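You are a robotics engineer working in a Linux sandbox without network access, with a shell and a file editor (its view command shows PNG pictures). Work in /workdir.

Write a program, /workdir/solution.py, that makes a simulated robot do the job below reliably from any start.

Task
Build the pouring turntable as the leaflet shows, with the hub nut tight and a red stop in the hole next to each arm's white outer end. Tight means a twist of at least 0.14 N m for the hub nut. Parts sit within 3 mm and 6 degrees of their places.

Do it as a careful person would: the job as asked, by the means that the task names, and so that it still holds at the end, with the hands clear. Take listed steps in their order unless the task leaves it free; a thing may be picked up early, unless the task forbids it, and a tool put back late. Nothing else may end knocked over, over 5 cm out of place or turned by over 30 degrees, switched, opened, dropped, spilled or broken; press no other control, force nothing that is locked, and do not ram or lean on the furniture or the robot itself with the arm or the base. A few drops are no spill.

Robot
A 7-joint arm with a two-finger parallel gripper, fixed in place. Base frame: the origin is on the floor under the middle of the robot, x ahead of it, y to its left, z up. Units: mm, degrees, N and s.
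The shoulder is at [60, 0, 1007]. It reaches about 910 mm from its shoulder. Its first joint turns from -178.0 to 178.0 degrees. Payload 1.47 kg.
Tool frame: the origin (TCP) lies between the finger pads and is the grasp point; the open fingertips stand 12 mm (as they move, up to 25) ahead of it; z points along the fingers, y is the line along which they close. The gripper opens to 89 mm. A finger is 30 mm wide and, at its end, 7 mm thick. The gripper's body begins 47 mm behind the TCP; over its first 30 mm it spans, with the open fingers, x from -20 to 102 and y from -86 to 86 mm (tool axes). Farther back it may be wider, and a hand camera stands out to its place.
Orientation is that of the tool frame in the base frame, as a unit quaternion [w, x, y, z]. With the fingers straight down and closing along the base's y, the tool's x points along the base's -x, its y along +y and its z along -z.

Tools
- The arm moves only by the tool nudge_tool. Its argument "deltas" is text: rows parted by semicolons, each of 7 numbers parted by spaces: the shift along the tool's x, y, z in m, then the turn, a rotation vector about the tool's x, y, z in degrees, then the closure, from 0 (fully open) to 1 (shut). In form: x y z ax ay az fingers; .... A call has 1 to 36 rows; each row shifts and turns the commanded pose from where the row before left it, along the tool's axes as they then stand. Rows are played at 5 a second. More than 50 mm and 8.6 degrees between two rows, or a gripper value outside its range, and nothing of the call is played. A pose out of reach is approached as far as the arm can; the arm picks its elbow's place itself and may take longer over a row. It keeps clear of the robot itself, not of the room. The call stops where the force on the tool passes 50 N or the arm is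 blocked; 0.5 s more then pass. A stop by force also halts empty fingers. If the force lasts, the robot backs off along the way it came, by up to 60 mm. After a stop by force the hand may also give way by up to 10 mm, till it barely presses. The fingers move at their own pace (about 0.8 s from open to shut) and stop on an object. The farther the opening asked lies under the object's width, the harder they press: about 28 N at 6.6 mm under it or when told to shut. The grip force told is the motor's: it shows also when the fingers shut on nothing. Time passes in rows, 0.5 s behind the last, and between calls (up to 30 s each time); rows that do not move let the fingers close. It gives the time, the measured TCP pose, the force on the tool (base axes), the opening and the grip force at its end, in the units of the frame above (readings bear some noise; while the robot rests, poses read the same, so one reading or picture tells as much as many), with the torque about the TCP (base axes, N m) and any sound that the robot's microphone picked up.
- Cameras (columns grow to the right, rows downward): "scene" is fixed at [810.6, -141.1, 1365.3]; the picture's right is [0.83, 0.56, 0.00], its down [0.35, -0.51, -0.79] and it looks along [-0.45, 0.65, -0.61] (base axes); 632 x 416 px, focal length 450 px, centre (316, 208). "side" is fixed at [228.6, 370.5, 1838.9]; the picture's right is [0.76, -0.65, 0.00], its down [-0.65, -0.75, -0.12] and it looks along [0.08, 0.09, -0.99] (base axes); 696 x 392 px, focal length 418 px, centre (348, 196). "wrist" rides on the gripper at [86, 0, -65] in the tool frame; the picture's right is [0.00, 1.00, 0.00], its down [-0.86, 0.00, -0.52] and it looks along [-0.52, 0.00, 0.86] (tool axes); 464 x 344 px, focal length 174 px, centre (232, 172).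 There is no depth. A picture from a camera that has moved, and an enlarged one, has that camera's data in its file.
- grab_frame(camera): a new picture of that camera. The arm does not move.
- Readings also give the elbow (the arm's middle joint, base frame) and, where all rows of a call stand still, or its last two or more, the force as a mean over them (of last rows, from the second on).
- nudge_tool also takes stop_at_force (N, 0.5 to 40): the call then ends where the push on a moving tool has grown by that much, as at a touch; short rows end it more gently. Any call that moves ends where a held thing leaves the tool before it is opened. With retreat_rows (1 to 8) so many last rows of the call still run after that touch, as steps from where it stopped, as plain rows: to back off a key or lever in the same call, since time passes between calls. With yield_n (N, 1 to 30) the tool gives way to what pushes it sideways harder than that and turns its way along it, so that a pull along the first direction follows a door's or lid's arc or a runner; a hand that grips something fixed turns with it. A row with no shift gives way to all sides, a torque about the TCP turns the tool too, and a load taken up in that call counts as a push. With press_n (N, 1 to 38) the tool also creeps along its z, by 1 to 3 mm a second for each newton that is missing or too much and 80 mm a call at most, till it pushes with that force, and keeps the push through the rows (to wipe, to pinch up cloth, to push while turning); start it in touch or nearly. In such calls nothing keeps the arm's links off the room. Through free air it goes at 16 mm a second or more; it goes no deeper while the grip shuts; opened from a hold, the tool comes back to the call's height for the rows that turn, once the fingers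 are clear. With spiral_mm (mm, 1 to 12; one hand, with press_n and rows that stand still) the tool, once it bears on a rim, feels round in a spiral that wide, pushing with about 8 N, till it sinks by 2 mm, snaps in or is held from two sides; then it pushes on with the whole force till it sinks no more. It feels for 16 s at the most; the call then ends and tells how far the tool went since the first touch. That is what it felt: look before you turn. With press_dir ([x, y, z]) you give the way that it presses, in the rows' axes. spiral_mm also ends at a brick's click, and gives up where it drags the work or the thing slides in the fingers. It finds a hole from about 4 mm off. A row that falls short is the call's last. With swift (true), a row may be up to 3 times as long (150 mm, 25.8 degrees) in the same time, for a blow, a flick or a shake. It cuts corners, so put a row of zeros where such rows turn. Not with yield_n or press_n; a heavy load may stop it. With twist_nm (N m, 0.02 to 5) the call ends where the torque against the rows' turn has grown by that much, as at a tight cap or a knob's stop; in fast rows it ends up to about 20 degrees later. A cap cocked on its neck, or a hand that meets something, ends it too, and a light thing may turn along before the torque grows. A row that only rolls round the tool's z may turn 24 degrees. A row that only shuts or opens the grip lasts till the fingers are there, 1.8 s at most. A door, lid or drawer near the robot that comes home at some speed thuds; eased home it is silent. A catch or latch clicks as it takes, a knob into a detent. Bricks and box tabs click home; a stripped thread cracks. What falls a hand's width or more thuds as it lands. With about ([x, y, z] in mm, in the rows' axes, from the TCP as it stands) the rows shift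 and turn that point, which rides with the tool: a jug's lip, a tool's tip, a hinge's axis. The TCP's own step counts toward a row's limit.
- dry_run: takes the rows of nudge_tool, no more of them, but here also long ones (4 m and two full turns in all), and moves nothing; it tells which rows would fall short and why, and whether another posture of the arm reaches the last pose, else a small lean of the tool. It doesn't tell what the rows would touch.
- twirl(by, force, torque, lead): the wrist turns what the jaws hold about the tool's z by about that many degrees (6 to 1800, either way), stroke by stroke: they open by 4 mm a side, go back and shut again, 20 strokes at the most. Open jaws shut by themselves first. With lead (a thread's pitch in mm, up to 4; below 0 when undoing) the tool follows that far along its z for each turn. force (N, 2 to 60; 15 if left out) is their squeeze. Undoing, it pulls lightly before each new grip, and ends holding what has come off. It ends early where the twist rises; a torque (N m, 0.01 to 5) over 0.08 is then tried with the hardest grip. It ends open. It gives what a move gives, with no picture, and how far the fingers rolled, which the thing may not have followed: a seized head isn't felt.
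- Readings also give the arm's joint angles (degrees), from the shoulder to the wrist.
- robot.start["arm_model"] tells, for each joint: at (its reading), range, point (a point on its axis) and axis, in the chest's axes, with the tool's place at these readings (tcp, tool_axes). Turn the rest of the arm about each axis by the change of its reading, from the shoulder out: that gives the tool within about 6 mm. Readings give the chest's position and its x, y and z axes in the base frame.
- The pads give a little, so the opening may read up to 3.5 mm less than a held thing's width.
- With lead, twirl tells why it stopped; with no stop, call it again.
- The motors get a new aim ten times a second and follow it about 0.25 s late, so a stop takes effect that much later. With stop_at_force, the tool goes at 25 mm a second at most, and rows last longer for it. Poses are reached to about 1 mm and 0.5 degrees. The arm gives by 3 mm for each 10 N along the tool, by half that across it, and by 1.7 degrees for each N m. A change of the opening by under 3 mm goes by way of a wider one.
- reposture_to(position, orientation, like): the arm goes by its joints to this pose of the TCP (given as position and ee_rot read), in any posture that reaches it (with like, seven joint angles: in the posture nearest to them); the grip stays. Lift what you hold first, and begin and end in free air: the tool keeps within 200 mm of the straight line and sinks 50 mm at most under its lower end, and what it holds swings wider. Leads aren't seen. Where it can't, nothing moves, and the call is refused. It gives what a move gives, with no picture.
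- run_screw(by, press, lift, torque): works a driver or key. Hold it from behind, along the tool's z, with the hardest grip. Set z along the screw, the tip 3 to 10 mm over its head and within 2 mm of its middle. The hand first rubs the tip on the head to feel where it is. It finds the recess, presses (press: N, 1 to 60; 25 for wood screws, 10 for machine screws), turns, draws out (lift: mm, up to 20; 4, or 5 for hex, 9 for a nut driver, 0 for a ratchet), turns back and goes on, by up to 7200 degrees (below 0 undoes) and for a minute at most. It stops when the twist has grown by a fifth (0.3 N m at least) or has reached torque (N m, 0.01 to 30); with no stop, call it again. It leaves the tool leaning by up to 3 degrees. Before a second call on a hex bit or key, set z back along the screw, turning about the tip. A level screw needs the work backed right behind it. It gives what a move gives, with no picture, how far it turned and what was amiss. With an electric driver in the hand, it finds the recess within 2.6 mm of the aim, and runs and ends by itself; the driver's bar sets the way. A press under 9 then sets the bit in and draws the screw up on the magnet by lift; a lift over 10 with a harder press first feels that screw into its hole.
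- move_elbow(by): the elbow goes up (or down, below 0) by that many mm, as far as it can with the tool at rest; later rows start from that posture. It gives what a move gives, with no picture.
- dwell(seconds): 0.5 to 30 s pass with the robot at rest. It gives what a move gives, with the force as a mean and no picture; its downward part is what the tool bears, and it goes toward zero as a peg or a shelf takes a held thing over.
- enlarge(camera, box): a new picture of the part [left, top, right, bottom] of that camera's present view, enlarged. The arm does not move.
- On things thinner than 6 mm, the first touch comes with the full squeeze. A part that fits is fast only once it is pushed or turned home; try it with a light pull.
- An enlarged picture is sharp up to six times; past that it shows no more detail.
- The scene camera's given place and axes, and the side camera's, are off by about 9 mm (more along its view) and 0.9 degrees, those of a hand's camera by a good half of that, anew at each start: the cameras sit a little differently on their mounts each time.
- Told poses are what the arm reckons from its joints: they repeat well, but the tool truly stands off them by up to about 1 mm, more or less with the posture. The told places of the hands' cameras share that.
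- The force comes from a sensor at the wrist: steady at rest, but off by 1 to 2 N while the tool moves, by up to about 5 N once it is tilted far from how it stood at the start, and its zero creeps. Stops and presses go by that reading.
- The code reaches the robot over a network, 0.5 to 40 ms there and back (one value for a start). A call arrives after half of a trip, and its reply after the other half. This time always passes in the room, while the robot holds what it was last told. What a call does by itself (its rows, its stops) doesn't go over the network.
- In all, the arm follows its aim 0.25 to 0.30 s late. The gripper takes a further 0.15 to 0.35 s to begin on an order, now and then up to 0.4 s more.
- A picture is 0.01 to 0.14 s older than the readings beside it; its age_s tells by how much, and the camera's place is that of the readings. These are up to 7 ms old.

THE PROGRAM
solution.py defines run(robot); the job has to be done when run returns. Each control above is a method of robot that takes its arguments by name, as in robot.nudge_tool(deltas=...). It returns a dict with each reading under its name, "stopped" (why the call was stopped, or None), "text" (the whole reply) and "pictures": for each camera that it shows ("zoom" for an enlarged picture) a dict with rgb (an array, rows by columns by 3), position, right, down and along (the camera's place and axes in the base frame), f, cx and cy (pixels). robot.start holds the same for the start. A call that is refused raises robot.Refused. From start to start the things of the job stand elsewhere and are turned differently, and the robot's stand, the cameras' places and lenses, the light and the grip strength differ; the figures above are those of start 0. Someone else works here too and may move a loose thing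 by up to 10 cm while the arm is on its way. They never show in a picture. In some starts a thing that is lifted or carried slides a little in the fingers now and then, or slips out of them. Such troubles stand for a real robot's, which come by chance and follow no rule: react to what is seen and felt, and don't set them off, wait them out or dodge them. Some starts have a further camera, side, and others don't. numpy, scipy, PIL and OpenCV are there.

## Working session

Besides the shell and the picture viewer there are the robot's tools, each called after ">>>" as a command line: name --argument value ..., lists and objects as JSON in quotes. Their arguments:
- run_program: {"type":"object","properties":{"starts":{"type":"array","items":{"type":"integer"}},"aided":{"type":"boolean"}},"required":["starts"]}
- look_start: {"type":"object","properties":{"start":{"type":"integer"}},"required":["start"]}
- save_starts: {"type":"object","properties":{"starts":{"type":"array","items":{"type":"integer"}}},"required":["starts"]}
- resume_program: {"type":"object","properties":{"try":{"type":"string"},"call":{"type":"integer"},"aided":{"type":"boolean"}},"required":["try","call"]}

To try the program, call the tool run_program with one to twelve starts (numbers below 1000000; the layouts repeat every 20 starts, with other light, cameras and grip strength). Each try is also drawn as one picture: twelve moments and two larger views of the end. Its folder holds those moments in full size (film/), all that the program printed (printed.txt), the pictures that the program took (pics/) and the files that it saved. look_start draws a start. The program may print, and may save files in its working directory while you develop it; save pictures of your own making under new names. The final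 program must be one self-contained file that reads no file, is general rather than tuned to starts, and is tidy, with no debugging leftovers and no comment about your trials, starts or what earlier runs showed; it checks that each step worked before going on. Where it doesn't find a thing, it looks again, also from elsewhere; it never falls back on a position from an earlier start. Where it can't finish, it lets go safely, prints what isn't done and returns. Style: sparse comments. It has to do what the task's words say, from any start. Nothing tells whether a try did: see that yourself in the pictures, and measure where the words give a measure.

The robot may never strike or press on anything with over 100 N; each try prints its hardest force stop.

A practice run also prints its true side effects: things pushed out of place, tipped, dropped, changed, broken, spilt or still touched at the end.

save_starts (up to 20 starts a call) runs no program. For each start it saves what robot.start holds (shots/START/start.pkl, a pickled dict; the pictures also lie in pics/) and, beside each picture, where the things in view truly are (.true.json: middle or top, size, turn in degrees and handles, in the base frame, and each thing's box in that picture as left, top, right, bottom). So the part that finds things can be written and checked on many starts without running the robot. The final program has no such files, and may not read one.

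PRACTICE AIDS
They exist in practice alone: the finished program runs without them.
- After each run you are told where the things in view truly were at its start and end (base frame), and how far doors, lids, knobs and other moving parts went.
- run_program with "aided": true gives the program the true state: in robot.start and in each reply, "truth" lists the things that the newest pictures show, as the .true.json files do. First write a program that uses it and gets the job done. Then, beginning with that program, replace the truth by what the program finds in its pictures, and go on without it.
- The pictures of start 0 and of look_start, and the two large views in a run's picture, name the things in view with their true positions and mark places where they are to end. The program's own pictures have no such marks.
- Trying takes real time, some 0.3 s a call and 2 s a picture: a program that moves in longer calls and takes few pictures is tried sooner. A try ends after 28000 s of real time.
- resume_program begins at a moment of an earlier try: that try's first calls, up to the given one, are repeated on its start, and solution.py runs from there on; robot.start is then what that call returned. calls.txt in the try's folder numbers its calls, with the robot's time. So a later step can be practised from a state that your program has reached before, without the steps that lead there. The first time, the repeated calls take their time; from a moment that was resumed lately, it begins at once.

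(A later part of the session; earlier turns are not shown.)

```bash
cd /workdir/dev; cat p5_scene.py
```

```text
# ---------------------------------------------------------------- the bench

def find_base(view, height):
    """Places where the base's plate may be; it is known by the dark rim round it."""
    points = grid(Pose(view.pose.p * [1, 1, 0] + height * Z), (-600, -600), (600, 600), 2.0)
    uv = view.pixels(points)
    slope = np.stack(np.gradient(cv2.GaussianBlur(np.log(view.sample(uv).mean(2) + 10), (0, 0), 0.8)), -1)
    slope /= norm(slope)[..., None] + 0.02
    out, radii = np.moveaxis(np.mgrid[-96:97:2, -96:97:2], 0, -1), PLATE_RADIUS + np.arange(-8, 9, 2)
    rings = [abs(norm(out) - radius) < 2 for radius in radii]
    scores = -np.array([sum(cv2.filter2D(slope[..., k], -1, ring * unit(out)[..., k] / ring.sum()) for k in (0, 1))
                        for ring in rings])
    reach, eye = norm((points - SHOULDER)[..., :2]), view.pose.p
    spots = peaks(scores.max(0) * (view.margin(uv) > 15) * (reach > 300) * (reach < 850), 0.35, 50, 3)
    return [eye + (points[y, x] - eye) * PLATE_RADIUS / radii[scores[:, y, x].argmax()] for y, x in spots]


def finger_edges(opening):
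    w, tip = opening / 2, fingertip(opening)
    lines = [((13.3, w + 2, tip), (13.3, w + 5.5, tip), 8), ((-11, w, tip - 1.5), (11, w, tip - 1.5), 25),
             ((-14.4, w, tip - 28), (-14.4, w, tip - 5), 25), ((15, w + 7.25, tip - 1), (15, w + 7.25, tip - 8), 12)]
    left = [segment(b, a, n, -BRIGHT) for a, b, n in lines]
    return np.vstack(left + [segment(a * (1 - 2 * Y), b * (1 - 2 * Y), n, -BRIGHT) for a, b, n in lines])


def calibrate(camera, base_views, finger_views, base):
    """Finds the camera's true mount, and the base, from views of the base's plate and of the fingers."""
    def place(x):
        camera.mount = Pose(x[3:6], rot(x[6:]))
        return ([circle(base + x[:3], PLATE_RADIUS, 120, BRIGHT)] * len(base_views)
                + [moved(finger_edges(view.opening), view.tool) for view in finger_views])

    x, camera.mount = np.zeros(9), Pose(0 * Z)
    seen = [min(find_base(view, base[2]) or [base], key=lambda p: norm(p - base)) for view in base_views]
    outlines = [circle(p, PLATE_RADIUS, 120, BRIGHT) for p in seen]
    for k, span in enumerate((10, 10, 6, 4, 8, 4, 3, 3)):
        views = base_views + finger_views * (k > 3)
        found = [find_edges(view, outline, span) for view, outline in zip(views, outlines)]
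        weight = np.concatenate([f[2] * (view.shows(outline[:, :3]) if view in base_views else 1)
                                 for view, outline, f in zip(views, outlines, found)])

        def misfit(x):
            return np.concatenate([((view.pixels(outline[:, :3]) - uv) * n).sum(1)
                                   for view, outline, (uv, n, _) in zip(views, place(x), found)])

        x = solve(misfit, x, weight, span / 4 if k else 20, [50, 50, 50, 8, 8, 8, 1, 1, 1])
        outlines = place(x)
    return base + x[:3], float((weight * (abs(misfit(x)) < 1.5)).sum() / max(weight.sum(), 80 * len(base_views)))


def find_board(view, base):
    """The board's frame; the camera's colour cast is taken from its grey."""
    origin = base - PLATE_HEIGHT * Z
    guess = best_turn(BOARD, Pose(origin), [view], bearing(base) - 90 + np.arange(-80, 80, 0.5))
    board = fit(BOARD, guess, [view], (0.1, 0.1, 0.1, 0.01, 0.01, 2), spans=(8, 4))[0]
    grey = view.sample(view.pixels(grid(board, BOARD_LOW + 30, BOARD_HIGH - 30, 15))).reshape(-1, 3) + 1
    view.camera.gain /= np.median(grey / grey.mean(1, keepdims=True), 0)
    return Pose(origin, rot(heading(board.R[:, 0]) * Z))


class Bench:
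    """What is known of the board and of the parts that lie about or have been fitted."""
    LOW, HIGH = np.array([-560.0, -250.0]), np.array([560.0, 185.0])

    def __init__(self, board):
        self.board, self.loose, self.clutter = board, [], board.p
        self.wanted_gap = 1.0
        self.base = Seat(BASE, None, board + PLATE_HEIGHT * Z)
        self.base.filled = True
        self.cage = Seat(CAGE, self.base, Pose(0 * Z))
        self.platter = Seat(PLATTER, self.base, Pose(2 * BALL.radius * Z, rot(45 * Z)))
        self.nut = Seat(NUT, self.platter, Pose(30.3 * Z))
        arms = [Seat(BEAM, self.platter, Pose(83 * level(a) + 8 * Z, rot(a * Z))) for a in range(0, 360, 90)]
        self.seats = [self.base, self.cage, *(Seat(BALL, self.cage, Pose(ring)) for ring in CAGE.rings),
                      self.platter, self.nut, *arms, *(Seat(STOP, arm, Pose([40, 0, 2])) for arm in arms)]
        self.rim = block((*BOARD_LOW, -4), (*BOARD_HIGH, 0), 3, top=False)

    @property
    def plate(self):
        return self.base.pose

    @property
    def fitted(self):
        return [seat for seat in self.seats if seat.filled]

    @property
    def free(self):
        return [seat for seat in self.seats if not seat.filled]

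    def known(self, kind):
        return [part for part in self.loose if part.kind is kind and part.share > kind.least_share]

    def follow(self, root, pose):
        """Takes over where the cage or the platter is; the base may have slid under it."""
        self.base.offset += (pose.p - self.plate.p) * [1, 1, 0]
        root.offset = Pose(root.offset.p, rot(heading(pose.R[:, 0] @ self.plate.R) * Z))

    def spin(self, angle):
        """The motion of what is on the turntable as that turns."""
        return turned_about(self.plate.p, rot(angle * Z))

    def ground(self, points, inset=0.0):
        """The height of the table, the board or the turntable's top under points."""
        q, radius = self.board.inv(points)[..., :2], norm((points - self.plate.p)[..., :2])
        flat = self.board.p[2] - BOARD_THICKNESS * ((q < BOARD_LOW + inset) | (q > BOARD_HIGH - inset)).any(-1)
        return np.where(radius < 92 - inset, self.platter.pose.p[2] + 8 if self.platter.filled else self.plate.p[2], flat)

    def lift(self, body):
        return (body[:, 2] - self.ground(body, 2)).min()

    def supports(self, view, point, rise):
        """Heights of what a thing may rest on that is seen towards point, rise above its foot."""
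        levels = (self.board.p[2] - BOARD_THICKNESS, self.board.p[2], float(self.ground(self.plate.p)))
        near = circle(0 * Z, 14, 6)[:, :3]
        return [z for z in levels if z in self.ground(view.at_height(point, z + rise) + near)] or levels[1:2]

    def overhead(self, point):
        """The fitted parts that can hide a thing at this point from above."""
        return [seat for seat in self.fitted if seat.root is self.platter and seat.pose.p[2] > point[2] + 8]

    def spot(self, kind, views, low, high, rise):
        """Rough poses of what looks like this kind within a rectangle of the board's frame, rise above it."""
        frame = self.board + (rise + kind.seen_at) * Z
        points = grid(frame, low, high, CELL)
        colours, known = colours_at(views, points)
        hidden = np.zeros(known.shape, np.uint8)
        for body in [self.plate(Z * np.c_[0:61:5])] + [
                seat.body for seat in self.fitted if seat.kind is (PLATTER if kind is HOLDER else kind)]:
            cells = (frame.inv(views[0].at_height(body, frame.p[2]))[:, :2] - low) / CELL
            cv2.fillConvexPoly(hidden, cv2.convexHull(cells.round().astype(np.int32)), 1)
        scores = kind.scores(colours, cv2.dilate(hidden, np.ones((7, 7), np.uint8)) > 0)
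        score = scores.max(0) * cv2.erode(known.astype(np.uint8), np.ones((9, 9), np.uint8))
        if rise:
            score *= norm((points - self.plate.p)[..., :2]) < 120
        spots = []
        for y, x in peaks(score, kind.least_score, min(1.5 * kind.radius, 22 if kind is BEAM else 120) / CELL, 24):
            point = points[y, x]
            if all(norm((pose(kind.body) - point)[:, :2]).min() > 7 for pose, _ in spots):
                if any(view.shows(point[None])[0] for view in views) and len(spots) < kind.count + 3:
                    turn = kind.turns[scores[:, y, x].argmax()]
                    spots.append((Pose(point - kind.seen_at * Z, self.board.R @ rot(turn * Z)), score[y, x]))
        return spots

    def best_fits(self, kind, guesses, views, slack, spans, most_lift=3.5):
        """The three best fits; one that floats or sinks into the ground counts less."""
        fits = (fit(kind, guess, views, slack, spans=spans, front=self.overhead(guess(kind.middle))) for guess in guesses)
        return sorted(fits, key=lambda f: 0.3 * (not -3.5 < self.lift(f[0](kind.body)) < most_lift) - f[1])[:3]

    def propped(self, kind, guesses, views):
        """The best fit of a large part that may lean on something, from rough guesses."""
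        slack, near = (10, 10, 12, 12, 12, 10), guesses[0](kind.middle)
        rough = self.best_fits(kind, guesses, views, slack, (16, 10, 6, 3), 25)
        guesses = [guess for pose, _ in rough for guess in kind.guesses(pose, views)]
        guesses += [part.pose for part in self.known(kind) if norm((part.middle - near)[:2]) < kind.radius / 2]
        return self.best_fits(kind, guesses, views, slack, (5, 2.5, 1.5, 0.8, 0.5), 25)[0]

    def measure(self, kind, spot, views):
        """A spotted part, with its pose fitted to the pictures; it was spotted in the first."""
        def placed(rise, R):
            return [Pose(views[0].at_height(seen, z + rise + kind.seen_at) - kind.seen_at * R[:, 2], R)
                    for z in self.supports(views[0], seen, kind.seen_at)]

        seen = spot(kind.seen_at * Z)
        slacks = [np.multiply(kind.slack, [1, 1, 0.03, 0.1, 0.1, 1]), kind.slack][:len(views)]
        guesses = [guess for pose in placed(0, spot.R) for guess in kind.guesses(pose, views)]
        guesses = [pose for slack in slacks for pose, _ in self.best_fits(kind, guesses, views, slack, (5, 2.5))]
        pose, share = self.best_fits(kind, guesses, views, slacks[-1], (2.5, 1.5, 0.8, 0.5))[0]
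        if share < 0.8 and kind.props:
            guesses = [pose for rise in (6, 24) for turn in kind.props for pose in placed(rise, spot.R @ rot(turn))]
            other, more = self.propped(kind, guesses, views)
            if more > share + 0.1:
                pose, share = other, more
        lift, middle = self.lift(pose(kind.body)), pose(kind.middle)
        if abs(lift) < 3.5:
            pose += views[0].at_height(middle, middle[2] - lift) - middle
        return Part(kind, pose, share)

    def on_spindle(self, kind, views):
        """The best match for a part that has dropped onto the spindle."""
        if kind is NUT:
            guesses = self.nut.goal, self.nut.pose
            return Part(NUT, *self.best_fits(NUT, guesses, views, (2, 2, 4, 8, 8, 1), (4, 2, 1, 0.5))[0])
        guesses = [Pose(self.plate.p + (SPINDLE_TOP - 3) * Z, rot(tilt * level(a)) @ rot(turn * Z))
                   for tilt, a, turn in product((20, 35, 50), range(0, 360, 30), kind.turns[::3])]
        return Part(kind, *self.propped(kind, guesses, views))

    def find(self, kind, tiles, others, low, high):
        """The loose parts of a kind in a rectangle; the large ones are also sought at the turntable's height."""
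        def same(part, view, better):
            body = part.body[view.shows(part.body)]
            return norm(better.middle - part.middle) < 12 or (
                len(body) and (kind.props or kind is NUT) and view.shows(body, [better]).mean() < 0.4)

        def showing(point, views):
            return max(views, key=lambda view: view.margin(view.pixels(point)) / view.f)

        wanted = any(seat.kind is kind for seat in self.free)
        rises = [0] + [self.ground(self.plate.p) + 12 - self.board.p[2]] * bool(kind.props)
        fits, found = [], []
        for (group, rest), rise in product(((tiles, others), (others, tiles)), rises):
            if group and wanted or kind is HOLDER and group is tiles:
                for pose, score in self.spot(kind, group, low, high, rise):
                    if all(norm((p.middle - pose.p)[:2]) > 12 or rise and p.share < 0.6 for p, _ in fits):
                        part = self.measure(kind, pose, [showing(pose.p, group), *rest])
                        if part.share > kind.least_share or score > 0.8 and group is tiles:
                            fits.append((part, showing(pose.p, group)))
        elsewhere = any(norm((p.middle - self.plate.p)[:2]) > 30 and p.share > 0.7
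                        for p in self.known(kind) + [p for p, _ in fits])
        if kind.count == 1 and wanted and self.free[0].kind is kind and not elsewhere and (low < 0).all() and (high > 0).all():
            tile = showing(self.plate.p, tiles)
            part = self.on_spindle(kind, [tile, *others])
            fits += [(part, tile)] * (part.share > 0.65)
        for part, view in sorted(fits, key=lambda f: -f[0].share):
            if not any(same(part, view, better) for better in self.fitted + found if better.kind is kind):
                found.append(part)
        return found

    def scan(self, tiles, others=(), centre=None, half=0.0):
        """Renews the loose parts, all or those round a centre, from tiles of one view and other views."""
        low, high = self.LOW, self.HIGH
        spans = (8, 5, 3, 1.5) if centre is None else (3, 1.5)
        board, share = fit(BOARD, self.board, [*tiles, *others], (0.5, 0.5, 0.01, 0.001, 0.001, 0.3), spans=spans)
        if share > 0.45:
            self.board = board
        if centre is not None:
            middle = self.board.inv(centre)[:2]
            low, high = np.maximum(low, middle - half - 30), np.minimum(high, middle + half + 30)
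        for kind in KINDS:
            found = self.find(kind, tiles, others, low, high)
            kept = [p for p in self.loose if p.kind is not kind or (
                centre is not None and abs(self.board.inv(p.middle)[:2] - middle).max() > half - kind.radius / 2
                and all(norm(p.middle - q.middle) > 15 for q in found))]
            self.loose = kept + found
        if centre is None:
            points = grid(self.board, BOARD_LOW, BOARD_HIGH, 2)
            points = points[ring_mean(hue_mask(colours_at(tiles, points)[0], 0, 999, 0.16, 2), 0, 12, 2) > 0.12]
            self.clutter = points[cKDTree(self.obstacles()[:, :2]).query(points[:, :2])[0] > 20]

    def others(self, part):
        return [other for other in self.loose if part is None or other.pose is not part.pose]

    def obstacles(self, but=None):
        return np.vstack([self.board(self.rim)] + [part.body for part in self.others(but) + self.fitted])

    def parkings(self, part):
        """Poses at a free, flat place in easy reach in which a part can be set down and gripped anew."""
        kind = part.kind
        places = grid(self.board, BOARD_LOW + 50, BOARD_HIGH - 50, 10).reshape(-1, 3)
        room = cKDTree(np.vstack([self.obstacles(but=part), self.clutter])[:, :2]).query(places[:, :2])[0]
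        room = np.minimum(room, norm((places - self.plate.p)[:, :2]) - 140)
        cost = abs(norm((places - SHOULDER)[:, :2]) - 540) + norm(places - part.middle) / 3
        place = places[np.argmin(cost - 30 * room.clip(None, max(kind.radius + 5, 55)))]
        aside = bearing(place) + np.copysign(90, wrap(bearing(place) - bearing(self.plate.p)))
        turns = [rot((aside + yaw) * Z) @ rot(rest) for rest in kind.rests for yaw in range(0, 360, 45)]
        poses = [Pose(place - (R @ kind.middle) * [1, 1, 0] - (kind.body @ R[2]).min() * Z, R) for R in turns]
        return [part.pose] if kind.radius > room.max() else poses

    def threaded(self, part):
        """Whether a loose part is the nut, and sits on the spindle's thread."""
        off = part.middle - self.nut.middle
        return part.kind is NUT and norm(off[:2]) < 4 and abs(off[2]) < 12 and between(part.pose.axis, Z) < 8

    def in_the_way(self, part):
        """Whether a loose part lies on the turntable, or could hardly be gripped once the platter is on."""
        reach = norm((part.body - self.plate.p)[:, :2]).min()
        if part.kind in (BALL, HOLDER) or part.share <= part.kind.least_share or reach > 135 or self.threaded(part):
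            return False
        if reach < 85 or part.middle[2] > self.plate.p[2] + 15:
            return True
        if part.kind is PLATTER or self.free[:1] != [self.platter]:
            return False
        self.platter.filled = True
        cost = min(plan_grasp(self, part, pose)[0] for pose in self.parkings(part)[::8])
        self.platter.filled = False
        note("  hemmed", part.kind.name, cost)
        return cost > 1.5

    def topmost(self, part):
        """The part, or a loose one that lies on it."""
        plan = cKDTree(part.body[:, :2])
        for other in self.others(part):
            if other.kind is not HOLDER and other.share > 0.6 and other.middle[2] > part.middle[2] + 3:
                if (plan.query(other.body[:, :2])[0] < 1).sum() > 8:
                    return self.topmost(other)
        return part

    def adopt(self, part):
        """Counts a part other than the nut as fitted if it has dropped into a free seat."""
        for seat in self.free:
            if seat.kind is part.kind and seat.parent.filled and norm(part.middle - seat.middle) < 2.5:
                tilt, turn = between(part.pose.axis, Z), between(part.pose.R[:, 0], seat.pose.R[:, 0])
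                if {CAGE: tilt < 2, PLATTER: tilt < 2, BEAM: max(tilt, turn) < 3.5, STOP: tilt < 7}.get(part.kind):
                    if seat is seat.root:
                        self.follow(seat, part.pose)
                    seat.filled, self.loose = True, self.others(part)
                    note("ADOPTED", part.kind.name)
                    return True
        return False

    def freeing_turn(self, part):
        """The turn of the platter that takes its arms farthest from a part beside it."""
        arms = np.array([heading(seat.pose.R[:, 0]) for seat in self.fitted if seat.kind is BEAM])
        out, turns = part.middle - self.plate.p, np.arange(-180, 180, 5)
        if not len(arms) or norm(out) > 220 or out[2] > 20:
            return 0
        return turns[np.argmax(abs(wrap(arms + turns[:, None] - heading(out))).min(1).clip(0, 100) - abs(turns) / 9)]

    def way_out(self, part, tool):
        """The shortest level shift that brings a gripped part out from under the turntable."""
        above = [seat.body for seat in self.overhead(part.middle)]
        if above:
            roof, points = cKDTree(np.vstack(above)[:, :2]), self.obstacles(but=part)
            shifts = [length * level(yaw) for length in range(0, 61, 5) for yaw in range(0, 360 if length else 1, 20)]
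            for shift in shifts:
                if roof.query((part.body + shift)[:, :2])[0].min() > 4:
                    body, hand = part.body + shift + 3 * Z, Pose.stack([tool + shift + 3 * Z])
                    if not shift.any() or (cKDTree(points).query(body)[0].min() > 2
                                           and self.clearance(hand, points, part.kind.width, part.kind.width) > 0):
                        return shift
        return 0 * Z

    def clearance(self, tools, points, width, opening):
        """The least gaps round hands that shut from opening to width: to points, the ground and the leaflet."""
        boxes, gaps = hand_boxes(opening), np.full(len(tools.p), 8.0)
        boxes[:2, 0, 1], boxes[0, 1, 2] = width / 2, fingertip(width)
        for (low, high), spare in zip(boxes, (0, 0, 1, 2, 3, 5, 6, 8, 10)):
            box = tools(corners(low, high))
            q = self.board.inv(box)
            room = np.minimum(box[..., 2] - self.ground(box), 170 + 0.3 * q[..., 2] - q[..., 1])
            gaps = np.minimum(gaps, room.min(1) - spare)
            free = gaps > 0
            if not free.any():
                break
            near = (points > box[free].min((0, 1)) - spare - 8) & (points < box[free].max((0, 1)) + spare + 8)
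            if near.all(1).any():
                q = tools[free].inv(points[near.all(1)])
                q[..., 1] = abs(q[..., 1])
                gaps[free] = np.minimum(gaps[free], norm(np.maximum(low - q, q - high).clip(0)).min(1) - spare)
        return gaps


# ---------------------------------------------------------------- choosing a grasp

BACK = 40.0


def pose_cost(tools):
    tilt, hard = between(tools.axis, -Z), strain(tools)
    cost = 0.15 * (tilt / 30) ** 2 + 1.5 * hard ** 2 + 0.05 * (wrap(heading(tools.R[..., 0]) - bearing(tools.p)) / 90) ** 2
    return np.where((tilt < 62) & (hard < 1), cost, np.inf)


def with_gaps(bench, tools, costs, points, width, opening, bound):
    """The costs of poses with those of their tight gaps added; infinite from the bound on."""
    total, worth = np.full(len(costs), np.inf), costs < bound
    if worth.any():
        gaps = bench.clearance(tools[worth], points, width, opening)
        total[worth] = costs[worth] + np.where(gaps > 0.3, np.exp((1 - gaps.clip(0) / bench.wanted_gap) / 1.1), np.inf)
    return total


def seatings(kind, seat):
    """The poses in which a part may be let go at its seat, and their costs."""
    poses = seat @ kind.turned_by(kind.seat_rolls)
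    rises = np.repeat(kind.rises, len(poses.p))
    return poses[np.tile(np.arange(len(poses.p)), len(kind.rises))] + rises[:, None] * Z, 0.1 * rises


def best_seating(bench, kind, grasp, seat):
    poses, costs = seatings(kind, seat)
    tools = poses @ grasp
    costs = with_gaps(bench, tools, costs + pose_cost(tools), bench.obstacles(), kind.width, kind.width + RELEASE, np.inf)
    return poses[costs.argmin()] if costs.min() < np.inf else None


def unseen(bench, part, tools):
    """For each tool pose, whether the turntable would hide the part from the approaching camera."""
    cover = [seat.body for seat in bench.overhead(part.middle) if norm(part.middle - bench.plate.p) < 230]
    if not cover:
        return False
    sight = unit((tools @ Pose(-BACK * Z) @ CAMERA).p - part.middle)
    points = part.middle + np.arange(15, 90, 6)[:, None] * sight[..., None, :]
    return (cKDTree(np.vstack(cover)).query(points, distance_upper_bound=7)[0] < 7).any(-1)


def plan_grasp(bench, part, seat, axial=False):
    """The cheapest (cost, grasp, opening) that takes the part from where it is to the seat."""
    kind, points, best = part.kind, bench.obstacles(but=part), (np.inf, None, None)
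    rolls = np.array(kind.rolls, float)
    if kind.round and between(part.pose.axis, Z) < 8:
        rolls += heading(bench.board.R[:, 0]) - heading(part.pose.R[:, 0])
    (holds, hold_costs), turns, (poses, rise_costs) = kind.holds, kind.turned_by(rolls), seatings(kind, seat)
    if axial:
        hold_costs = hold_costs + np.where((between(holds.axis, -Z) < 1) & (norm(holds.p[:, :2]) < 1), 0, np.inf)
    if len(kind.seat_rolls) < len(kind.rolls):
        holds, hold_costs = (turns[:, None] @ holds).flat, np.tile(hold_costs, len(rolls))
        turns = kind.turned_by([0])
    grasps, places = turns @ holds[:, None], poses @ holds[:, None]
    picks = part.pose @ grasps
    pick_costs, place_costs = pose_cost(picks) + hold_costs[:, None], pose_cost(places) + rise_costs
    pick_costs += 1.5 * unseen(bench, part, picks)
    least = pick_costs.min(1) + place_costs.min(1)
    points = points[(norm(points - part.middle) < 230) | (norm(points - seat.p) < 230)]
    around = np.vstack([points, part.pose(kind.body[norm(kind.body[:, :2]) > 19 if kind in (CAGE, PLATTER) else []])])
    for k in np.argsort(least):
        if least[k] + 0.02 >= best[0]:
            break
        placing = None
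        for play, extra in ((13, 0), (7, 0.25), (4, 1.0)):
            costs = with_gaps(bench, picks[k], pick_costs[k] + extra, around, kind.width, kind.width + play,
                              best[0] - place_costs[k].min())
            if costs.min() < np.inf and placing is None:
                placing = with_gaps(bench, places[k], place_costs[k], points, kind.width, kind.width + RELEASE,
                                    best[0] - pick_costs[k].min()).min()
            if placing is not None and costs.min() + placing < best[0]:
                best = (costs.min() + placing, grasps[k, costs.argmin()], kind.width + play)
    return best


def plan_shove(bench, part):
    """The longest clear run of the shut fingers that pushes an arm lengthwise, but not towards the table's edge."""
    points, runs = bench.obstacles(but=part), []
    for side, tilt, turn, twist in product((0, 6, -6, 12, -12), (0, 20, 40, 55), (0, 180), (0, 90, -90)):
        yaw = heading(part.pose.R[:, 0]) + turn
        height = part.body[:, 2].min() + 3 + 15.5 * np.sin(np.radians(tilt))
        start = Pose([*part.middle[:2], height], rot(yaw * Z))(np.array([-66 if twist else -74, side, 0]))
        run = Pose.stack([Pose(start + s * level(yaw), tool_turn(yaw + twist, tilt)) for s in range(0, 81, 10)])
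        run = run @ Pose(-fingertip(0) * Z)
        clear = (pose_cost(run) < np.inf) & (bench.clearance(run, points, 0, 0) > 0)
        clear &= bench.board.inv(run.p + 120 * level(yaw))[:, 1] > BOARD_LOW[1] - 20
        runs.append([run[k] for k in range(np.cumprod(clear).sum())])
    return max(runs, key=len)


def plan_drag(bench, part):
    """For an arm that lies close along the board: a pose with a finger on the board, and the way off; else None."""
    q, yaw = bench.board.inv(part.middle), heading(part.pose.R[:, 0])
    out = bench.board.R[:, :2] @ (q[:2] - q[:2].clip(BOARD_LOW, BOARD_HIGH))
    if part.kind is BEAM and q[2] < -2 and 8 < norm(out) < 23.5:
        tools = Pose.stack([Pose(part.middle + x * level(yaw) + (0.27 * tilt - q[2]) * Z, tool_turn(yaw + turn, tilt))
                            for x, turn, tilt in product((0, 20, -20), (0, 180), (0, 10, 20))]) @ Pose(-fingertip(40) * Z)
        costs = with_gaps(bench, tools + 6 * Z, pose_cost(tools), bench.obstacles(but=part), BEAM.width, 40, np.inf)
        if costs.min() < np.inf:
            return tools[costs.argmin()], 25.5 * unit(out) - out
    return None
```

```bash
cd /workdir/dev; sed -n 1,290p p6_job.py
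```

```text
# ---------------------------------------------------------------- the job

TRAVEL, TRACKING = 130.0, (1.5, 1.5, 0.3, 0.02, 0.02, 3)
TIGHT, PITCH, THREAD_TURN = 0.25, 1.25, 1500


def look_pose(target, yaw, tilt, distance):
    """The tool's pose that puts the target in the middle of the picture."""
    R = tool_turn(yaw, tilt)
    return pulled_in(Pose(target - distance * R @ CAMERA.axis - R @ CAMERA.p, R))


def over(point, yaw, height):
    """The tool's pose that puts the camera so high over a point."""
    R = tool_turn(yaw, np.interp(norm((point - SHOULDER)[:2]), (400, 650, 830), (8, 20, 38)))
    return pulled_in(Pose(point + height * Z - R @ CAMERA.p, R))


class Job:
    def __init__(self, robot):
        self.robot, self.arm = robot, Arm(robot)
        self.camera = Camera(robot, self.arm)
        self.bench, self.height = None, 900.0
        self.held, self.grasp = None, None
        self.unsure, self.tried = False, []

    def go(self, tool):
        if self.held:
            stopped = self.arm.travel(tool, self.low_way(tool), 26)
        else:
            stopped = self.arm.travel(tool, lambda pose: raised(pose, self.height), 40)
        if stopped:
            raise Trouble("a move was cut short: %s" % stopped)

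    def low_way(self, goal):
        """A part is carried just clear of the others, and away from the table's edge."""
        board, plate, ends = self.bench.board, self.bench.plate, np.array([self.arm.tool.p, goal.p])
        load = np.vstack([self.grasp.inv(self.held.kind.body)] + [corners(*box) for box in hand_boxes(self.arm.opening)])

        def bend(pose):
            depth = min(-50, *(board.inv(ends)[:, 1] + norm((ends - pose.p)[:, :2])))
            pose += max(0, depth - board.inv(pose.p)[1]) * board.R[:, 1]
            floor = board.p[2] + np.interp(norm((pose(load) - plate.p)[:, :2]), (155, 210), (100, 48))
            return pose + max(0, *(floor - pose(load)[:, 2])) * Z

        return bend

    # ------------------------------------------------------------ looking

    def find_bench(self):
        """Looks for the base from one place after another, first where the scene camera points."""
        scene = self.robot.start["pictures"]["scene"]
        ahead = bearing(scene["position"] + scene["along"] * (750 - scene["position"][2]) / scene["along"][2])
        for yaw in wrap(ahead + np.array([0, -20, 20, -45, 45, -90, 90])).clip(-130, 130):
            with suppress(Trouble):
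                self.go(Pose((SHOULDER + 470 * level(yaw)) * [1, 1, 0] + 1100 * Z, tool_turn(yaw, 31)))
                first = self.camera.take()
                self.bench = Bench(find_board(first, self.measure_base(first)))
                self.height = self.bench.board.p[2] + TRAVEL
                return
        raise Trouble("the base was not found")

    def measure_base(self, first):
        """The place of the base that the first picture shows; the camera is calibrated on it."""
        arm, camera = self.arm, self.camera
        camera.mount = Pose(0 * Z)
        for base in find_base(first, 760):
            camera.mount, views, fingers = Pose(0 * Z), [camera.take(base, 110)], []
            base, share = calibrate(camera, views, [], base)
            if share > 0.7:
                for turn, tilt in ((95, 0), (0, 22), (-95, 0)):
                    self.go(look_pose(base, bearing(base) + turn, tilt, 240 + tilt))
                    views.append(camera.take(base, 115))
                    fingers.append(camera.take(arm.tool(5 * Z), 45))
                base, share = calibrate(camera, views, fingers, base)
                note("calibrated", base, share, camera.mount.p)
                if share > 0.9:
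                    return base
                break
        raise Trouble("the base is not in view")

    def survey(self):
        board = self.bench.board
        self.arm.set_opening(MAX_OPENING)
        R = board.R @ tool_turn(90, 20)
        self.go(pulled_in(Pose(board(np.array([0, -70, 450])) - R @ CAMERA.p, R)))
        self.bench.scan([self.camera.take(board(np.array([u, v, 0])), 140) for u in (-350, 0, 350) for v in (50, -130)])
        note("survey", self.bench)

    def inspect(self, point, half=100.0, aside=110):
        """Renews what is known round a point, from above and from one side."""
        point = np.array([*point[:2], self.bench.board.p[2]])
        self.arm.set_opening(MAX_OPENING)
        yaw, views = bearing(point), []
        side = aside * level(yaw + np.copysign(90, wrap(bearing(self.bench.plate.p) - yaw)))
        for shift in (side, 0 * side):
            self.go(over(point + shift, yaw, 245))
            views.append(self.camera.take(point + 10 * Z, half + 15))
        self.bench.scan(views[1:], views[:1], point, half)
        note("inspect", self.bench, point)

    def tries(self, part):
        return sum(norm(part.middle - place) < 12 for place in self.tried)

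    def search(self, kind):
        """The loose parts of a kind; if none looks promising, the bench is looked over, at last from near by."""
        def lacking():
            return all(self.tries(part) > 2 for part in bench.known(kind))

        bench = self.bench
        if lacking():
            self.survey()
        if kind is STOP and not bench.known(kind):
            self.turn_platter(45)
        for u, v in ((0, -130), (0, 60), (230, -150), (430, -150), (430, 60), (220, 60),
                     (-220, 60), (-430, 60), (-430, -150), (-230, -150)):
            if lacking():
                self.inspect(bench.board(np.array([u, v, 0])), 125)
        if not bench.known(kind):
            raise Trouble("no loose %s was found" % kind.name)
        return bench.known(kind)

    def track(self, root, views, reach, front=()):
        """The pictured pose of the cage or the platter, which may have turned by up to reach."""
        arms = [seat.offset for seat in self.bench.fitted if seat.kind is BEAM]
        kind = Deck(arms) if root.kind is PLATTER else CAGE
        guesses = root.pose, best_turn(kind, root.pose, views, np.arange(-reach, reach + 1))
        pose, share = max((fit(kind, guess, views, TRACKING, front=front) for guess in guesses), key=lambda f: f[1])
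        note("track", kind.name, share, pose.p - root.pose.p, rotvec(pose.R @ root.pose.R.T)[2], _err(root.kind, pose, True), views[0])
        if share < 0.35:
            raise Trouble("the %s is not where it was" % kind.name)
        self.bench.follow(root, pose)
        return pose

    def find_again(self):
        """Finds the turntable, in case it has been shifted."""
        bench = self.bench
        top = bench.platter if bench.platter.filled else bench.base
        self.arm.set_opening(MAX_OPENING)
        self.go(over(top.pose.p, bearing(top.pose.p), 300))
        view = self.camera.take(top.pose.p, 210)
        guesses = (top.pose + [x, y, 0] for x, y in product(range(-105, 106, 15), repeat=2))
        pose, share = max((fit(top.kind, guess, [view], (10, 10, 0.1, 0.02, 0.02, 0.02), spans=(10, 5, 2))
                           for guess in guesses), key=lambda f: f[1])
        note("AGAIN", share, pose.p - top.pose.p, view)
        if share > (0.4 if top is bench.platter else 0.6) and norm(pose.p - top.pose.p) > 3:
            bench.base.offset += (pose.p - top.pose.p) * [1, 1, 0]

    # ------------------------------------------------------------ taking a part

    def choose(self, seats):
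        """A part and a seat that it can be brought to; the farthest seats go first."""
        parts = sorted(self.search(seats[0].kind), key=lambda part: self.tries(part) - part.share)
        seats = sorted(seats, key=lambda seat: -norm((seat.pose.p - SHOULDER)[:2]))
        best = (np.inf, parts[0], seats[0])
        for seat in seats:
            for part in parts:
                if best[0] > 1.2 and self.tries(part) == self.tries(parts[0]):
                    best = min(best, (plan_grasp(self.bench, part, seat.goal)[0], part, seat), key=lambda b: b[0])
            if best[0] < np.inf:
                break
        return best[1:]

    def look_at(self, part):
        """The part, or what has to come off it first, freshly measured from near by."""
        self.tried.append(part.middle)
        self.inspect(part.middle, max(100, part.kind.radius + 40), 110 if self.tries(part) % 2 else -110)
        near = [p for p in self.bench.known(part.kind) if norm((p.middle - part.middle)[:2]) < 25]
        if not near:
            raise Trouble("the %s is no longer there" % part.kind.name)
        return self.bench.topmost(min(near, key=lambda p: norm(p.middle - part.middle)))

    def take(self, part, goal, axial=False):
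        """Grips a part so that it can be brought to goal, and lifts it if it is free; False if there is no such grasp."""
        arm, kind = self.arm, part.kind
        cost, grasp, opening = plan_grasp(self.bench, part, goal, axial)
        if grasp is None:
            return False
        note("plan", kind.name, cost, opening, grasp.inv(kind.grip), between(grasp.axis, -Z), posture(part.pose @ grasp))
        arm.set_opening(opening)
        self.go(part.pose @ grasp @ Pose(-BACK * Z))
        view = self.camera.take(part.middle, kind.radius + 14)
        slack = np.array(kind.slack) * [0.4, 0.4, 0.05, 0.1, 0.1, 0.5]
        pose, share = fit(kind, part.pose, [view], slack, front=self.bench.overhead(part.middle))
        note("pregrasp", kind.name, share, pose.p - part.pose.p, rotvec(pose.R @ part.pose.R.T), view)
        if unseen(self.bench, part, part.pose @ grasp):
            pose = part.pose
        elif share < 0.42 or norm(pose(kind.middle) - part.middle) > 5:
            raise Trouble("the %s has moved" % kind.name)
        tool = view.command(pose @ grasp)
        arm.move(tool @ Pose(-0.75 * BACK * Z))
        arm.move(tool, step=4, stop_at_force=5)
        if not alike(arm.tool, tool, 3, 3):
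            arm.move(tool @ Pose(-BACK * Z))
            self.bench.wanted_gap += 1
            raise Trouble("the fingers met something by the %s" % kind.name)
        arm.grip(0)
        note("gripped", arm.opening, arm.force)
        self.bench.loose = self.bench.others(part)
        if kind is BALL:
            grasp = turned_about(kind.middle, tool_turn(0) @ grasp.R.T) @ grasp
        self.held, self.grasp, self.bench.wanted_gap = part, grasp, 1.0
        if not self.holds():
            self.let_go(-tool.axis)
            raise Trouble("the grip missed the %s" % kind.name)
        if self.bench.threaded(part):
            return True
        shift = self.bench.way_out(part, tool)
        if shift.any(): note("WAY OUT", shift)
        clear = arm.tool + shift + 3 * Z
        if arm.play(line(arm.tool, arm.tool + 3 * Z) + line(arm.tool + 3 * Z, clear, 8) * int(shift.any())
                    + line(clear, clear + 22 * Z, 8)):
            raise Trouble("the %s did not come up" % kind.name)
        return True

    def holds(self):
        return self.held is not None and -5 < self.arm.opening - self.held.kind.width < 2.5

    def let_go(self, away=Z):
        self.arm.grip(self.held.kind.width + RELEASE)
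        self.held = None
        self.arm.move(self.arm.tool + BACK * away, step=10, rest=2)

    def park(self):
        """Sets the held part down, if need be where it lay."""
        part, bench = self.held, self.bench
        goals = (best_seating(bench, part.kind, self.grasp, pose) for pose in bench.parkings(part))
        tool = next(filter(None, goals), part.pose) @ self.grasp
        note("PARK", tool.p, between(tool.axis, -Z), between((tool @ self.grasp.inv).axis, Z))
        self.go(tool + 25 * Z)
        self.arm.move(tool + 8 * Z, step=8)
        self.arm.move(tool + -8 * Z, step=1.5, rest=0, stop_at_force=2.5)
        note("  down", self.arm.tool.p - tool.p, self.arm.force)
        self.let_go(-tool.axis)
        self.inspect(tool.p, max(100, part.kind.radius + 40))

    # ------------------------------------------------------------ fitting it

    def in_hand(self):
        """Renews the grasp from a picture of the held part, and gives that picture."""
        kind, grasp = self.held.kind, self.grasp
        view = self.camera.take((self.arm.tool @ grasp.inv)(kind.middle), kind.radius + 14)
        slack = (4, 0.4, 4, 1, 8, 1) if kind is not BALL else (4, 0.4, 4, 0.01, 0.01, 0.01)
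        pose, share = max((fit(kind, view.tool @ grasp.inv, [view], slack, view.tool.R, spans)
                           for spans in ((2, 1, 0.5, 0.3), (8, 5, 3, 2, 1, 0.5, 0.3))), key=lambda f: f[1])
        note("inhand", kind.name, share, (view.tool.inv @ pose)(kind.middle) - grasp.inv(kind.middle), rotvec(view.tool.R.T @ pose.R @ grasp.R), view)
        if share < 0.8 * kind.least_share or not self.holds():
            raise Trouble("the %s has slipped in the fingers" % kind.name)
        shift = pose(kind.middle) - (view.tool @ grasp.inv)(kind.middle)
        if kind.round and norm(shift) < 2.5:
            # One picture tells the distance of a small part less well than the grip does.
            sight = unit(pose(kind.middle) - view.pose.p)
            pose += -dot(shift, sight) * sight
        self.grasp = pose.inv @ view.tool
        return view

    def line_up(self, seat):
        """Holds the part over its seat; gives the tool's pose that seats it."""
        arm, kind = self.arm, seat.kind
        for _ in range(4):
            goal = best_seating(self.bench, kind, self.grasp, seat.goal)
            if goal is None:
                break
            hover = goal @ self.grasp + (kind.entry + 14) * Z
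            if alike(hover, arm.tool, 20, 12):
                arm.move(hover, step=8, rest=2)
            else:
                self.go(hover)
            goal, view = seat.parent.pose.inv @ goal, self.in_hand()
            parent = self.find_parent(seat, [Part(kind, view.tool @ self.grasp.inv)])
            tool = view.command(parent @ goal @ self.grasp)
            if kind is NUT and (between(tool.axis, -Z) > 3 or norm(self.grasp.p[:2]) > 2.5):
                break
            if alike(tool + (arm.tool.p - tool.p) * Z, arm.tool, 4, 3):
                return tool
        raise Trouble("the %s cannot be seated as it is held" % kind.name)

    def find_parent(self, seat, front):
        """The pose of the part that bears a seat, from a new picture; the platter hides the base."""
        kind, near = seat.parent.kind, seat.parent.pose
        if seat.kind is PLATTER:
            return near
        view = self.camera.take(seat.pose.p, 45 if kind is BEAM else 110)
        if kind in (CAGE, PLATTER):
            return self.track(seat.root, [view], 20, front)
        pose, share = self.find_arm(near, view, front) if kind is BEAM else fit(kind, near, [view], TRACKING)
        note("  parent", kind.name, share, pose.p - near.p, rotvec(pose.R @ near.R.T)[2], view)
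        if share < 0.5:
            raise Trouble("the %s is not where it was" % kind.name)
        return pose
```

```bash
cd /workdir/dev; sed -n 290,560p p6_job.py; cat spy.py
```

```text
        return pose

    def find_arm(self, near, view, front):
        """The fit of an arm on the platter, which may have turned a little."""
        bench = self.bench
        fits = (fit(BEAM, bench.spin(turn) @ near, [view], TRACKING, front=front) for turn in range(-12, 13))
        pose, share = max(fits, key=lambda f: f[1] - 0.03 * min(norm(f[0].p - near.p), 4))
        tipped, more = fit(BEAM, pose, [view], (2, 2, 2, 6, 6, 3), front=front)
        if more > share and between(tipped.axis, Z) > 4:
            raise Trouble("an arm has tipped")
        turn = heading(pose.p - bench.plate.p) - heading(near.p - bench.plate.p)
        if share > 0.5 and abs(wrap(turn)) > 1.5:
            bench.follow(bench.platter, bench.spin(turn) @ bench.platter.pose)
        return pose, share

    def lower(self, kind, tool):
        """Feels the part down into its seat, and tells whether it got there."""
        arm = self.arm
        arm.move(tool + (kind.entry + 4) * Z, step=8, rest=1)
        stopped = arm.move(tool + -kind.sink * Z, step=2.5, rest=0, stop_at_force=kind.touch)
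        note("lower", arm.tool.p - tool.p, arm.force, (stopped or "")[:30])
        if kind is NUT:
            arm.play([], rest=3, press_n=10, press_dir=(-tool.R[2]).tolist(), spiral_mm=3)
            note("spiral", arm.tool.p - tool.p, arm.force)
        off = arm.tool.p - tool.p
        return self.holds() and off[2] < (2 if kind is NUT else 3.5) and norm(off[:2]) < 4.5

    def insert(self, seat):
        for shift in 1.5 * np.array([0 * Z, 0 * Z, Y, -Y, X, -X]):
            if self.lower(seat.kind, self.line_up(seat) + seat.pose.R @ shift):
                return
            note("MISS")
            self.arm.move(self.arm.tool + 12 * Z, step=4)
            if not self.holds():
                raise Trouble("the %s has slipped out" % seat.kind.name)
        raise Trouble("the %s does not go into its seat" % seat.kind.name)

    def leave_in(self, seat):
        """Lets go of a seated part, the nut once it is tight, and sees that it stays."""
        if seat is seat.root:
            self.bench.follow(seat, self.arm.tool @ self.grasp.inv)
        if seat.kind is NUT:
            self.tighten()
        self.let_go()
        seat.filled = True
        view = self.camera.take(seat.middle, max(seat.kind.radius + 14, 60))
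        if not self.sits(seat, self.track(seat.root, [view], 8), [view]):
            self.audit()

    def tighten(self):
        """Runs the nut down till it is tight; one that binds early or never is taken off again."""
        rolled = 0
        for _ in range(6):
            reply = self.arm.read(self.robot.twirl(by=1800, force=15, torque=TIGHT, lead=PITCH))
            rolled += reply["fingers rolled"]
            note("twirl", self.arm.tool.p, reply["text"].split("fingers rolled")[-1].replace("\n", " "))
            if "torque" in (reply["stopped"] or ""):
                if rolled > THREAD_TURN:
                    return
                break
        for _ in range(3):
            if not self.holds():
                reply = self.arm.read(self.robot.twirl(by=-1800, force=15, torque=2 * TIGHT, lead=-PITCH))
                note("UNDO", self.arm.tool.p, self.arm.opening, reply["text"].split("fingers rolled")[-1].replace("\n", " "))
        raise Trouble("the hub nut does not run down tight")

    def turn_platter(self, angle):
        """Turns the platter by one of its arms, to uncover what stands beneath them."""
        arm, bench, self.unsure = self.arm, self.bench, True
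        self.look_over()
        holds = Pose.stack([seat.pose @ Pose([-18, 0, 5], tool_turn(turn)) @ Pose(-fingertip(30) * Z)
                            for seat in bench.fitted if seat.kind is BEAM for turn in (0, 180)])
        paths = [bench.spin(turn) @ holds for turn in np.linspace(0, angle, 12)]
        k = sum(pose_cost(path) for path in paths).argmin()
        arm.set_opening(31)
        self.go(holds[k] + BACK * Z)
        arm.move(holds[k], step=4, stop_at_force=5)
        if alike(arm.tool, holds[k], 3, 3):
            arm.play([path[k] for path in paths[1:]], rest=3, stop_at_force=10)
        note("TURNED", arm.tool.p - paths[-1][k].p, arm.force)
        arm.move(arm.tool + BACK * Z, step=10)
        bench.follow(bench.platter, bench.spin(angle) @ bench.platter.pose)
        self.audit()
        self.unsure = False

    def shove(self, part):
        run = plan_shove(self.bench, part)
        note("SHOVE", len(run))
        if len(run) > 2:
            self.arm.set_opening(0)
            self.go(run[0] @ Pose(-BACK * Z))
            self.arm.move(run[0], step=4, stop_at_force=5)
            if alike(self.arm.tool, run[0], 3, 3):
                self.arm.move(run[-1], step=4, stop_at_force=6)
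            note("  shoved", self.arm.tool.p - run[0].p, self.arm.force)
            self.arm.move(self.arm.tool @ Pose(-BACK * Z), step=10)
            self.inspect(part.middle, 150)

    def drag(self, tool, way):
        """Draws an arm off the board's edge, by the little of it that stands above the board."""
        arm = self.arm
        arm.set_opening(40)
        self.go(tool + BACK * Z)
        arm.move(tool + 8 * Z, step=8)
        arm.move(tool + -3 * Z, step=1.5, rest=0, stop_at_force=2.5)
        note("DRAG", arm.tool.p - tool.p, arm.force, way)
        arm.move(arm.tool + Z)
        arm.grip(0)
        arm.move(arm.tool + way, step=1.5, stop_at_force=8)
        note("  dragged", arm.tool.p - tool.p, arm.force, arm.opening)
        arm.grip(BEAM.width + RELEASE)
        arm.move(arm.tool + BACK * Z, step=10)

    def settle(self, seat):
        """Presses an arm that has tipped flat again, between its pins."""
        point, yaw = seat.pose(np.array([-24, 0, 14])), heading(seat.pose.R[:, 0])
        tools = Pose.stack([Pose(point, tool_turn(yaw + turn, tilt)) for turn in (0, 180) for tilt in (0, 10, 20)])
        tool = tools[pose_cost(tools).argmin()] @ Pose(-fingertip(0) * Z)
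        self.arm.set_opening(0)
        self.go(tool + BACK * Z)
        self.arm.move(tool + -3 * Z, step=2.5, stop_at_force=8)
        note("SETTLE", self.arm.tool.p - tool.p)
        self.arm.move(tool + BACK * Z)

    # ------------------------------------------------------------ checking the work

    def sits(self, seat, root, views):
        """Whether the pictures, in which the cage or the platter has the pose root, show a part in its seat."""
        kind, near = seat.kind, root @ seat.root.pose.inv @ seat.pose
        if seat is seat.root or kind is NUT and not seat.filled:
            return seat is seat.root
        if kind is BALL:
            return BALL.in_ring(near.p, views)
        pose, share = fit(kind, near, views, (2, 2, 2, 4, 4, 3))
        off, tilt = pose(kind.middle) - near(kind.middle), between(pose.axis, Z)
        if seat.filled or share > .3: note("  sits", kind.name, share, pose(kind.middle) - near(kind.middle), tilt, views[0])
        return bool(share > kind.least_share and max(norm(off[:2]), abs(off[2])) < 3 and tilt < (7 if kind is STOP else 3.5))

    def look_over(self):
        """The seats of the turntable whose parts are seen from two sides; the platter hides the cage."""
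        bench, views = self.bench, []
        root = bench.platter if bench.platter.filled else bench.cage
        self.arm.set_opening(MAX_OPENING)
        for turn in (90, -90):
            self.go(look_pose(root.middle, bearing(root.middle) + turn, -10, 235))
            views.append(self.camera.take(root.middle, 120 if root is bench.platter else 75))
        pose = self.track(root, views, 44 if root is bench.platter else 29)
        return [seat for seat in bench.seats if (self.sits(seat, pose, views) if seat.root is root else seat.filled)]

    def audit(self):
        """Renews which seats are filled."""
        bench, filled = self.bench, self.look_over()
        tipped = [seat for seat in bench.fitted if seat.kind is BEAM and seat not in filled]
        for seat in tipped:
            self.settle(seat)
        if tipped:
            filled = self.look_over()
        lost = any(seat not in filled for seat in bench.fitted)
        for seat in bench.seats:
            seat.filled = seat in filled
        note("audit", "".join("x" if s.filled else "." for s in bench.seats))
        bench.loose = [p for p in bench.loose if all(norm(p.middle - seat.middle) > 8 for seat in filled)]
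        if lost:
            self.inspect(bench.plate.p, 140)

    def recover(self):
        """Frees the hand after a trouble, and looks at what may have changed."""
        if self.holds():
            self.park()
        elif self.held:
            self.held, self.unsure = None, True
            self.survey()
        if not self.bench.platter.filled:
            self.clear_way()
        if self.unsure:
            self.unsure = False
            self.find_again()
            if self.bench.cage.filled:
                self.audit()
            self.inspect(self.bench.plate.p, 140)

    def move_aside(self, part):
        """Sets a part down where it can be gripped better; failing that, makes room round it."""
        bench = self.bench
        if bench.threaded(part):
            raise Trouble("the hub nut hangs on its thread")
        ways = [part, Part(EDGEWISE, part.pose)] if part.kind is BEAM else [part]
        if any(self.take(way, pose) for way in ways for pose in bench.parkings(way)):
            return self.park()
        angle = bench.freeing_turn(part)
        if abs(angle) > 8:
            self.turn_platter(np.clip(angle, -60, 60))
        elif part.kind is BEAM:
            self.shove(part)
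        raise Trouble("there is no grasp on the %s" % part.kind.name)

    def clear_way(self):
        """Deals with one part that is in the way, and tells whether there was any."""
        for part in self.bench.loose:
            if self.tries(part) < 2 and self.bench.in_the_way(part):
                part = self.look_at(part)
                if not self.bench.adopt(part):
                    self.move_aside(part)
                return True
        return False

    def step(self):
        """Fits the next part, or makes ready for that."""
        bench = self.bench
        kind = bench.free[0].kind
        seats = [seat for seat in bench.free if seat.kind is kind]
        part, seat = self.choose(seats)
        part = self.look_at(part)
        if bench.adopt(part):
            return
        drag = plan_drag(bench, part)
        if drag and self.tries(part) < 4:
            return self.drag(*drag)
        ready = part.kind is kind and (kind is not NUT or between(part.pose.axis, Z) < 8)
        if not (ready and self.take(part, seat.goal, axial=kind is NUT)):
            return self.move_aside(part)
        self.unsure = True
        if bench.threaded(part):
            self.arm.play([], rest=3, press_n=10)
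        else:
            self.insert(seat)
        self.leave_in(seat)
        if kind not in (CAGE, PLATTER) and all(seat.filled for seat in seats):
            self.audit()
        self.unsure = False

    def build(self):
        """Fills the seats in the leaflet's order, as long as there is progress."""
        self.find_bench()
        self.survey()
        trouble, most, tries = None, 0, 0
        while trouble or self.bench.free:
            if len(self.bench.fitted) > most:
                most, tries = len(self.bench.fitted), 0
            tries += 1
            if tries > 16:
                raise trouble or Trouble("there is no progress")
            try:
                if trouble:
                    self.recover()
                    trouble = None
                elif not self.clear_way():
                    self.step()
            except (Trouble, self.robot.Refused) as error:
                note("TROUBLE", error)
                trouble = error

    def give_up(self, trouble):
        missing = [seat.kind.name for seat in self.bench.free] if self.bench else ["everything"]
        print("Not done: %s. Still to be fitted: %s." % (trouble, ", ".join(missing)))
        with suppress(Trouble, self.robot.Refused):
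            if self.holds():
                self.park()
            self.arm.move(pulled_in(raised(self.arm.tool, self.height)))


def run(robot):
    job = Job(robot)
    try:
        job.build()
    except (Trouble, robot.Refused) as trouble:
        job.give_up(trouble)


# ================================================================ DEV ONLY
import pickle as _pk, time as _t, traceback as _tb, os as _os
np.set_printoptions(precision=1, suppress=True, linewidth=250)
_spy = None
_NAME={'ball cage':'cage','steel ball':'ball','turntable platter':'platter','turntable arm':'arm','canvas stop':'stop'}
def _err(kind, pose, yaw=False):
    T=[t for t in (_spy.truth or []) if _NAME.get(t['name'])==kind.name]
    if not T: return ''
    mid=pose({'stop':17,'platter':15,'cage':8}.get(kind.name,kind.middle[2])*Z)
    t=min(T,key=lambda t:norm(mid-t['centre']))
    if yaw: return 'yaw_err %.1f'%wrap(heading(pose.R[:,0])-t['yaw'],60 if kind is CAGE else 90)
    return 'e%.0f'%norm(mid-t['centre'])+(' t%d/%d'%(between(pose.axis,Z),t['tilt']) if t['tilt'] or between(pose.axis,Z)>4 else '')
def _fmt(a):
    if isinstance(a,float) or isinstance(a,np.floating): return '%.2f'%a
    if isinstance(a,View): return '<pic %d>'%a.number
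    if isinstance(a,Bench): return ' '.join('%s:%d(%s)'%(p.kind.name[:4],100*p.share,_err(p.kind,p.pose) or 't%d z%.0f'%(between(p.pose.axis,Z),p.pose.p[2]-a.board.p[2])) for p in a.loose if p.kind is not HOLDER and not getattr(p,'told',0) and not setattr(p,'told',1))
    if isinstance(a,tuple): return str(np.array(a))
    return str(a)
def note(*a):
    line='%3d %4.0f '%(len(_spy.calls),_spy.clock)+' '.join(_fmt(x) for x in a)
    if _spy.log: 
        with open(_spy.log,'a') as f: print(line,file=f)
    else: print(line)
_vi=View.__init__
def _vinit(s,c,p): _vi(s,c,p); s.number=len(_spy.calls) if _spy else 0
View.__init__=_vinit
class Spy:
    def __init__(s, robot, log='log.txt', past=None, start=None):
        s.r=robot; s.start=start or robot.start; s.Refused=robot.Refused; s.calls=[]; s.truth=s.start.get('truth'); s.clock=0; s.log=log; s.past=past or []
        s.drop=None; s.rng=np.random.default_rng(int(s.start['pictures']['wrist']['rgb'].sum())); s.drops={}
    def dropped(s,kw):
        rows=[r.split() for r in kw['deltas'].split(';')]; k=int(s.rng.uniform(0,DROP_SPAN)*max(1,len(rows)-6)); w=s.drop; s.drop=None
        rows=rows[:k+4]
        for r in rows[k:]: r[6]='%.3f'%(1-(w+14)/89)
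        s.r.nudge_tool(deltas=';'.join(' '.join(r) for r in rows))
        rep=s.r.nudge_tool(deltas='0 0 0 0 0 0 %.3f'%(1-(w+14)/89)); rep['stopped']='INJECTED at row %d: left the tool'%k; rep['opening']=0.0
        return rep
    def __getattr__(s, name):
        def call(**kw):
            if len(s.calls)<len(s.past):
                n,k,rep=s.past[len(s.calls)]
                if n!=name: raise RuntimeError('replay differs at %d: %s / %s'%(len(s.calls)+1,n,name))
            elif name=='nudge_tool' and s.drop: rep=s.dropped(kw)
            else: rep=getattr(s.r,name)(**kw)
            s.calls.append((name,kw,rep)); s.truth=rep.get('truth',s.truth) if rep.get('pictures') else s.truth; s.clock=rep.get('clock',s.clock)
            if rep.get('stopped') and 'stop_at_force' not in kw: note('  stopped',name,rep['stopped'])
            return rep
        return call
def _load(run, n=None):
    from PIL import Image
    start,calls=_pk.load(open('/workdir/runs/%s/calls.pkl'%run,'rb'))
    import glob
    files=iter(sorted((f for f in glob.glob('/workdir/runs/%s/pics/*.png'%run) if '/000_' not in f),key=lambda f:int(f.split('/')[-1].split('_')[0])))
    for k,(name,kw,rep) in enumerate(calls[:n]):
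        for c,p in rep.get('pictures',{}).items(): p['rgb']=np.array(Image.open(next(files)).convert('RGB'))
    LATE_AT[:]=[int(l.split()[0]) for l in open('/workdir/runs/%s/log.txt'%run) if 'INJECTED at the hover' in l and (n is None or int(l.split()[0])<=n)]
    return start,calls[:n]
DROPS={}
NODROP=[]
DROP_SPAN=1.0
_go=Job.go
def _goo(s,tool):
    if s.held and len(_spy.calls)>=len(_spy.past) and int(_spy.start['pictures']['wrist']['rgb'].sum()) not in NODROP:
        n=s.held.kind.name; p,most=DROPS.get(n,(0,0))
        if _spy.rng.random()<p and _spy.drops.get(n,0)<most: _spy.drop=s.held.kind.width; _spy.drops[n]=_spy.drops.get(n,0)+1
    return _go(s,tool)
Job.go=_goo
LATE={}
LATE_AT=[]
_lower=Job.lower
def _low(s,kind,tool):
    p,most=LATE.get(kind.name,(0,0)); n='late '+kind.name
    if len(_spy.calls)+2 in LATE_AT or len(_spy.calls)>=len(_spy.past) and _spy.rng.random()<p and _spy.drops.get(n,0)<most:
        _spy.drops[n]=_spy.drops.get(n,0)+1
        off=_spy.rng.choice([0,0,2,6])*level(_spy.rng.uniform(0,360))
        s.arm.move(s.arm.tool+off); s.arm.grip(kind.width+14); s.arm.opening=0.0
        raise Trouble('INJECTED at the hover, %.0f mm off'%norm(off))
    return _lower(s,kind,tool)
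Job.lower=_low
_run=run
RESUME=None
def run(robot):
    global _spy
    _spy=Spy(robot)
    if RESUME:
        start,past=_load(*RESUME); _spy=Spy(robot,past=past,start=start)
    try: _run(_spy); print(_verdict())
    except Exception: note(_tb.format_exc()); print(_tb.format_exc()[-600:])
    for name,kw,rep in _spy.calls:
        for p in rep.get('pictures',{}).values(): p.pop('rgb',None)
    _pk.dump((_spy.start,_spy.calls),open('calls.pkl','wb'))

def _verdict():
    T=[rep['truth'] for n,kw,rep in _spy.calls if rep.get('pictures') and 'truth' in rep][-2:]
    return ''
```

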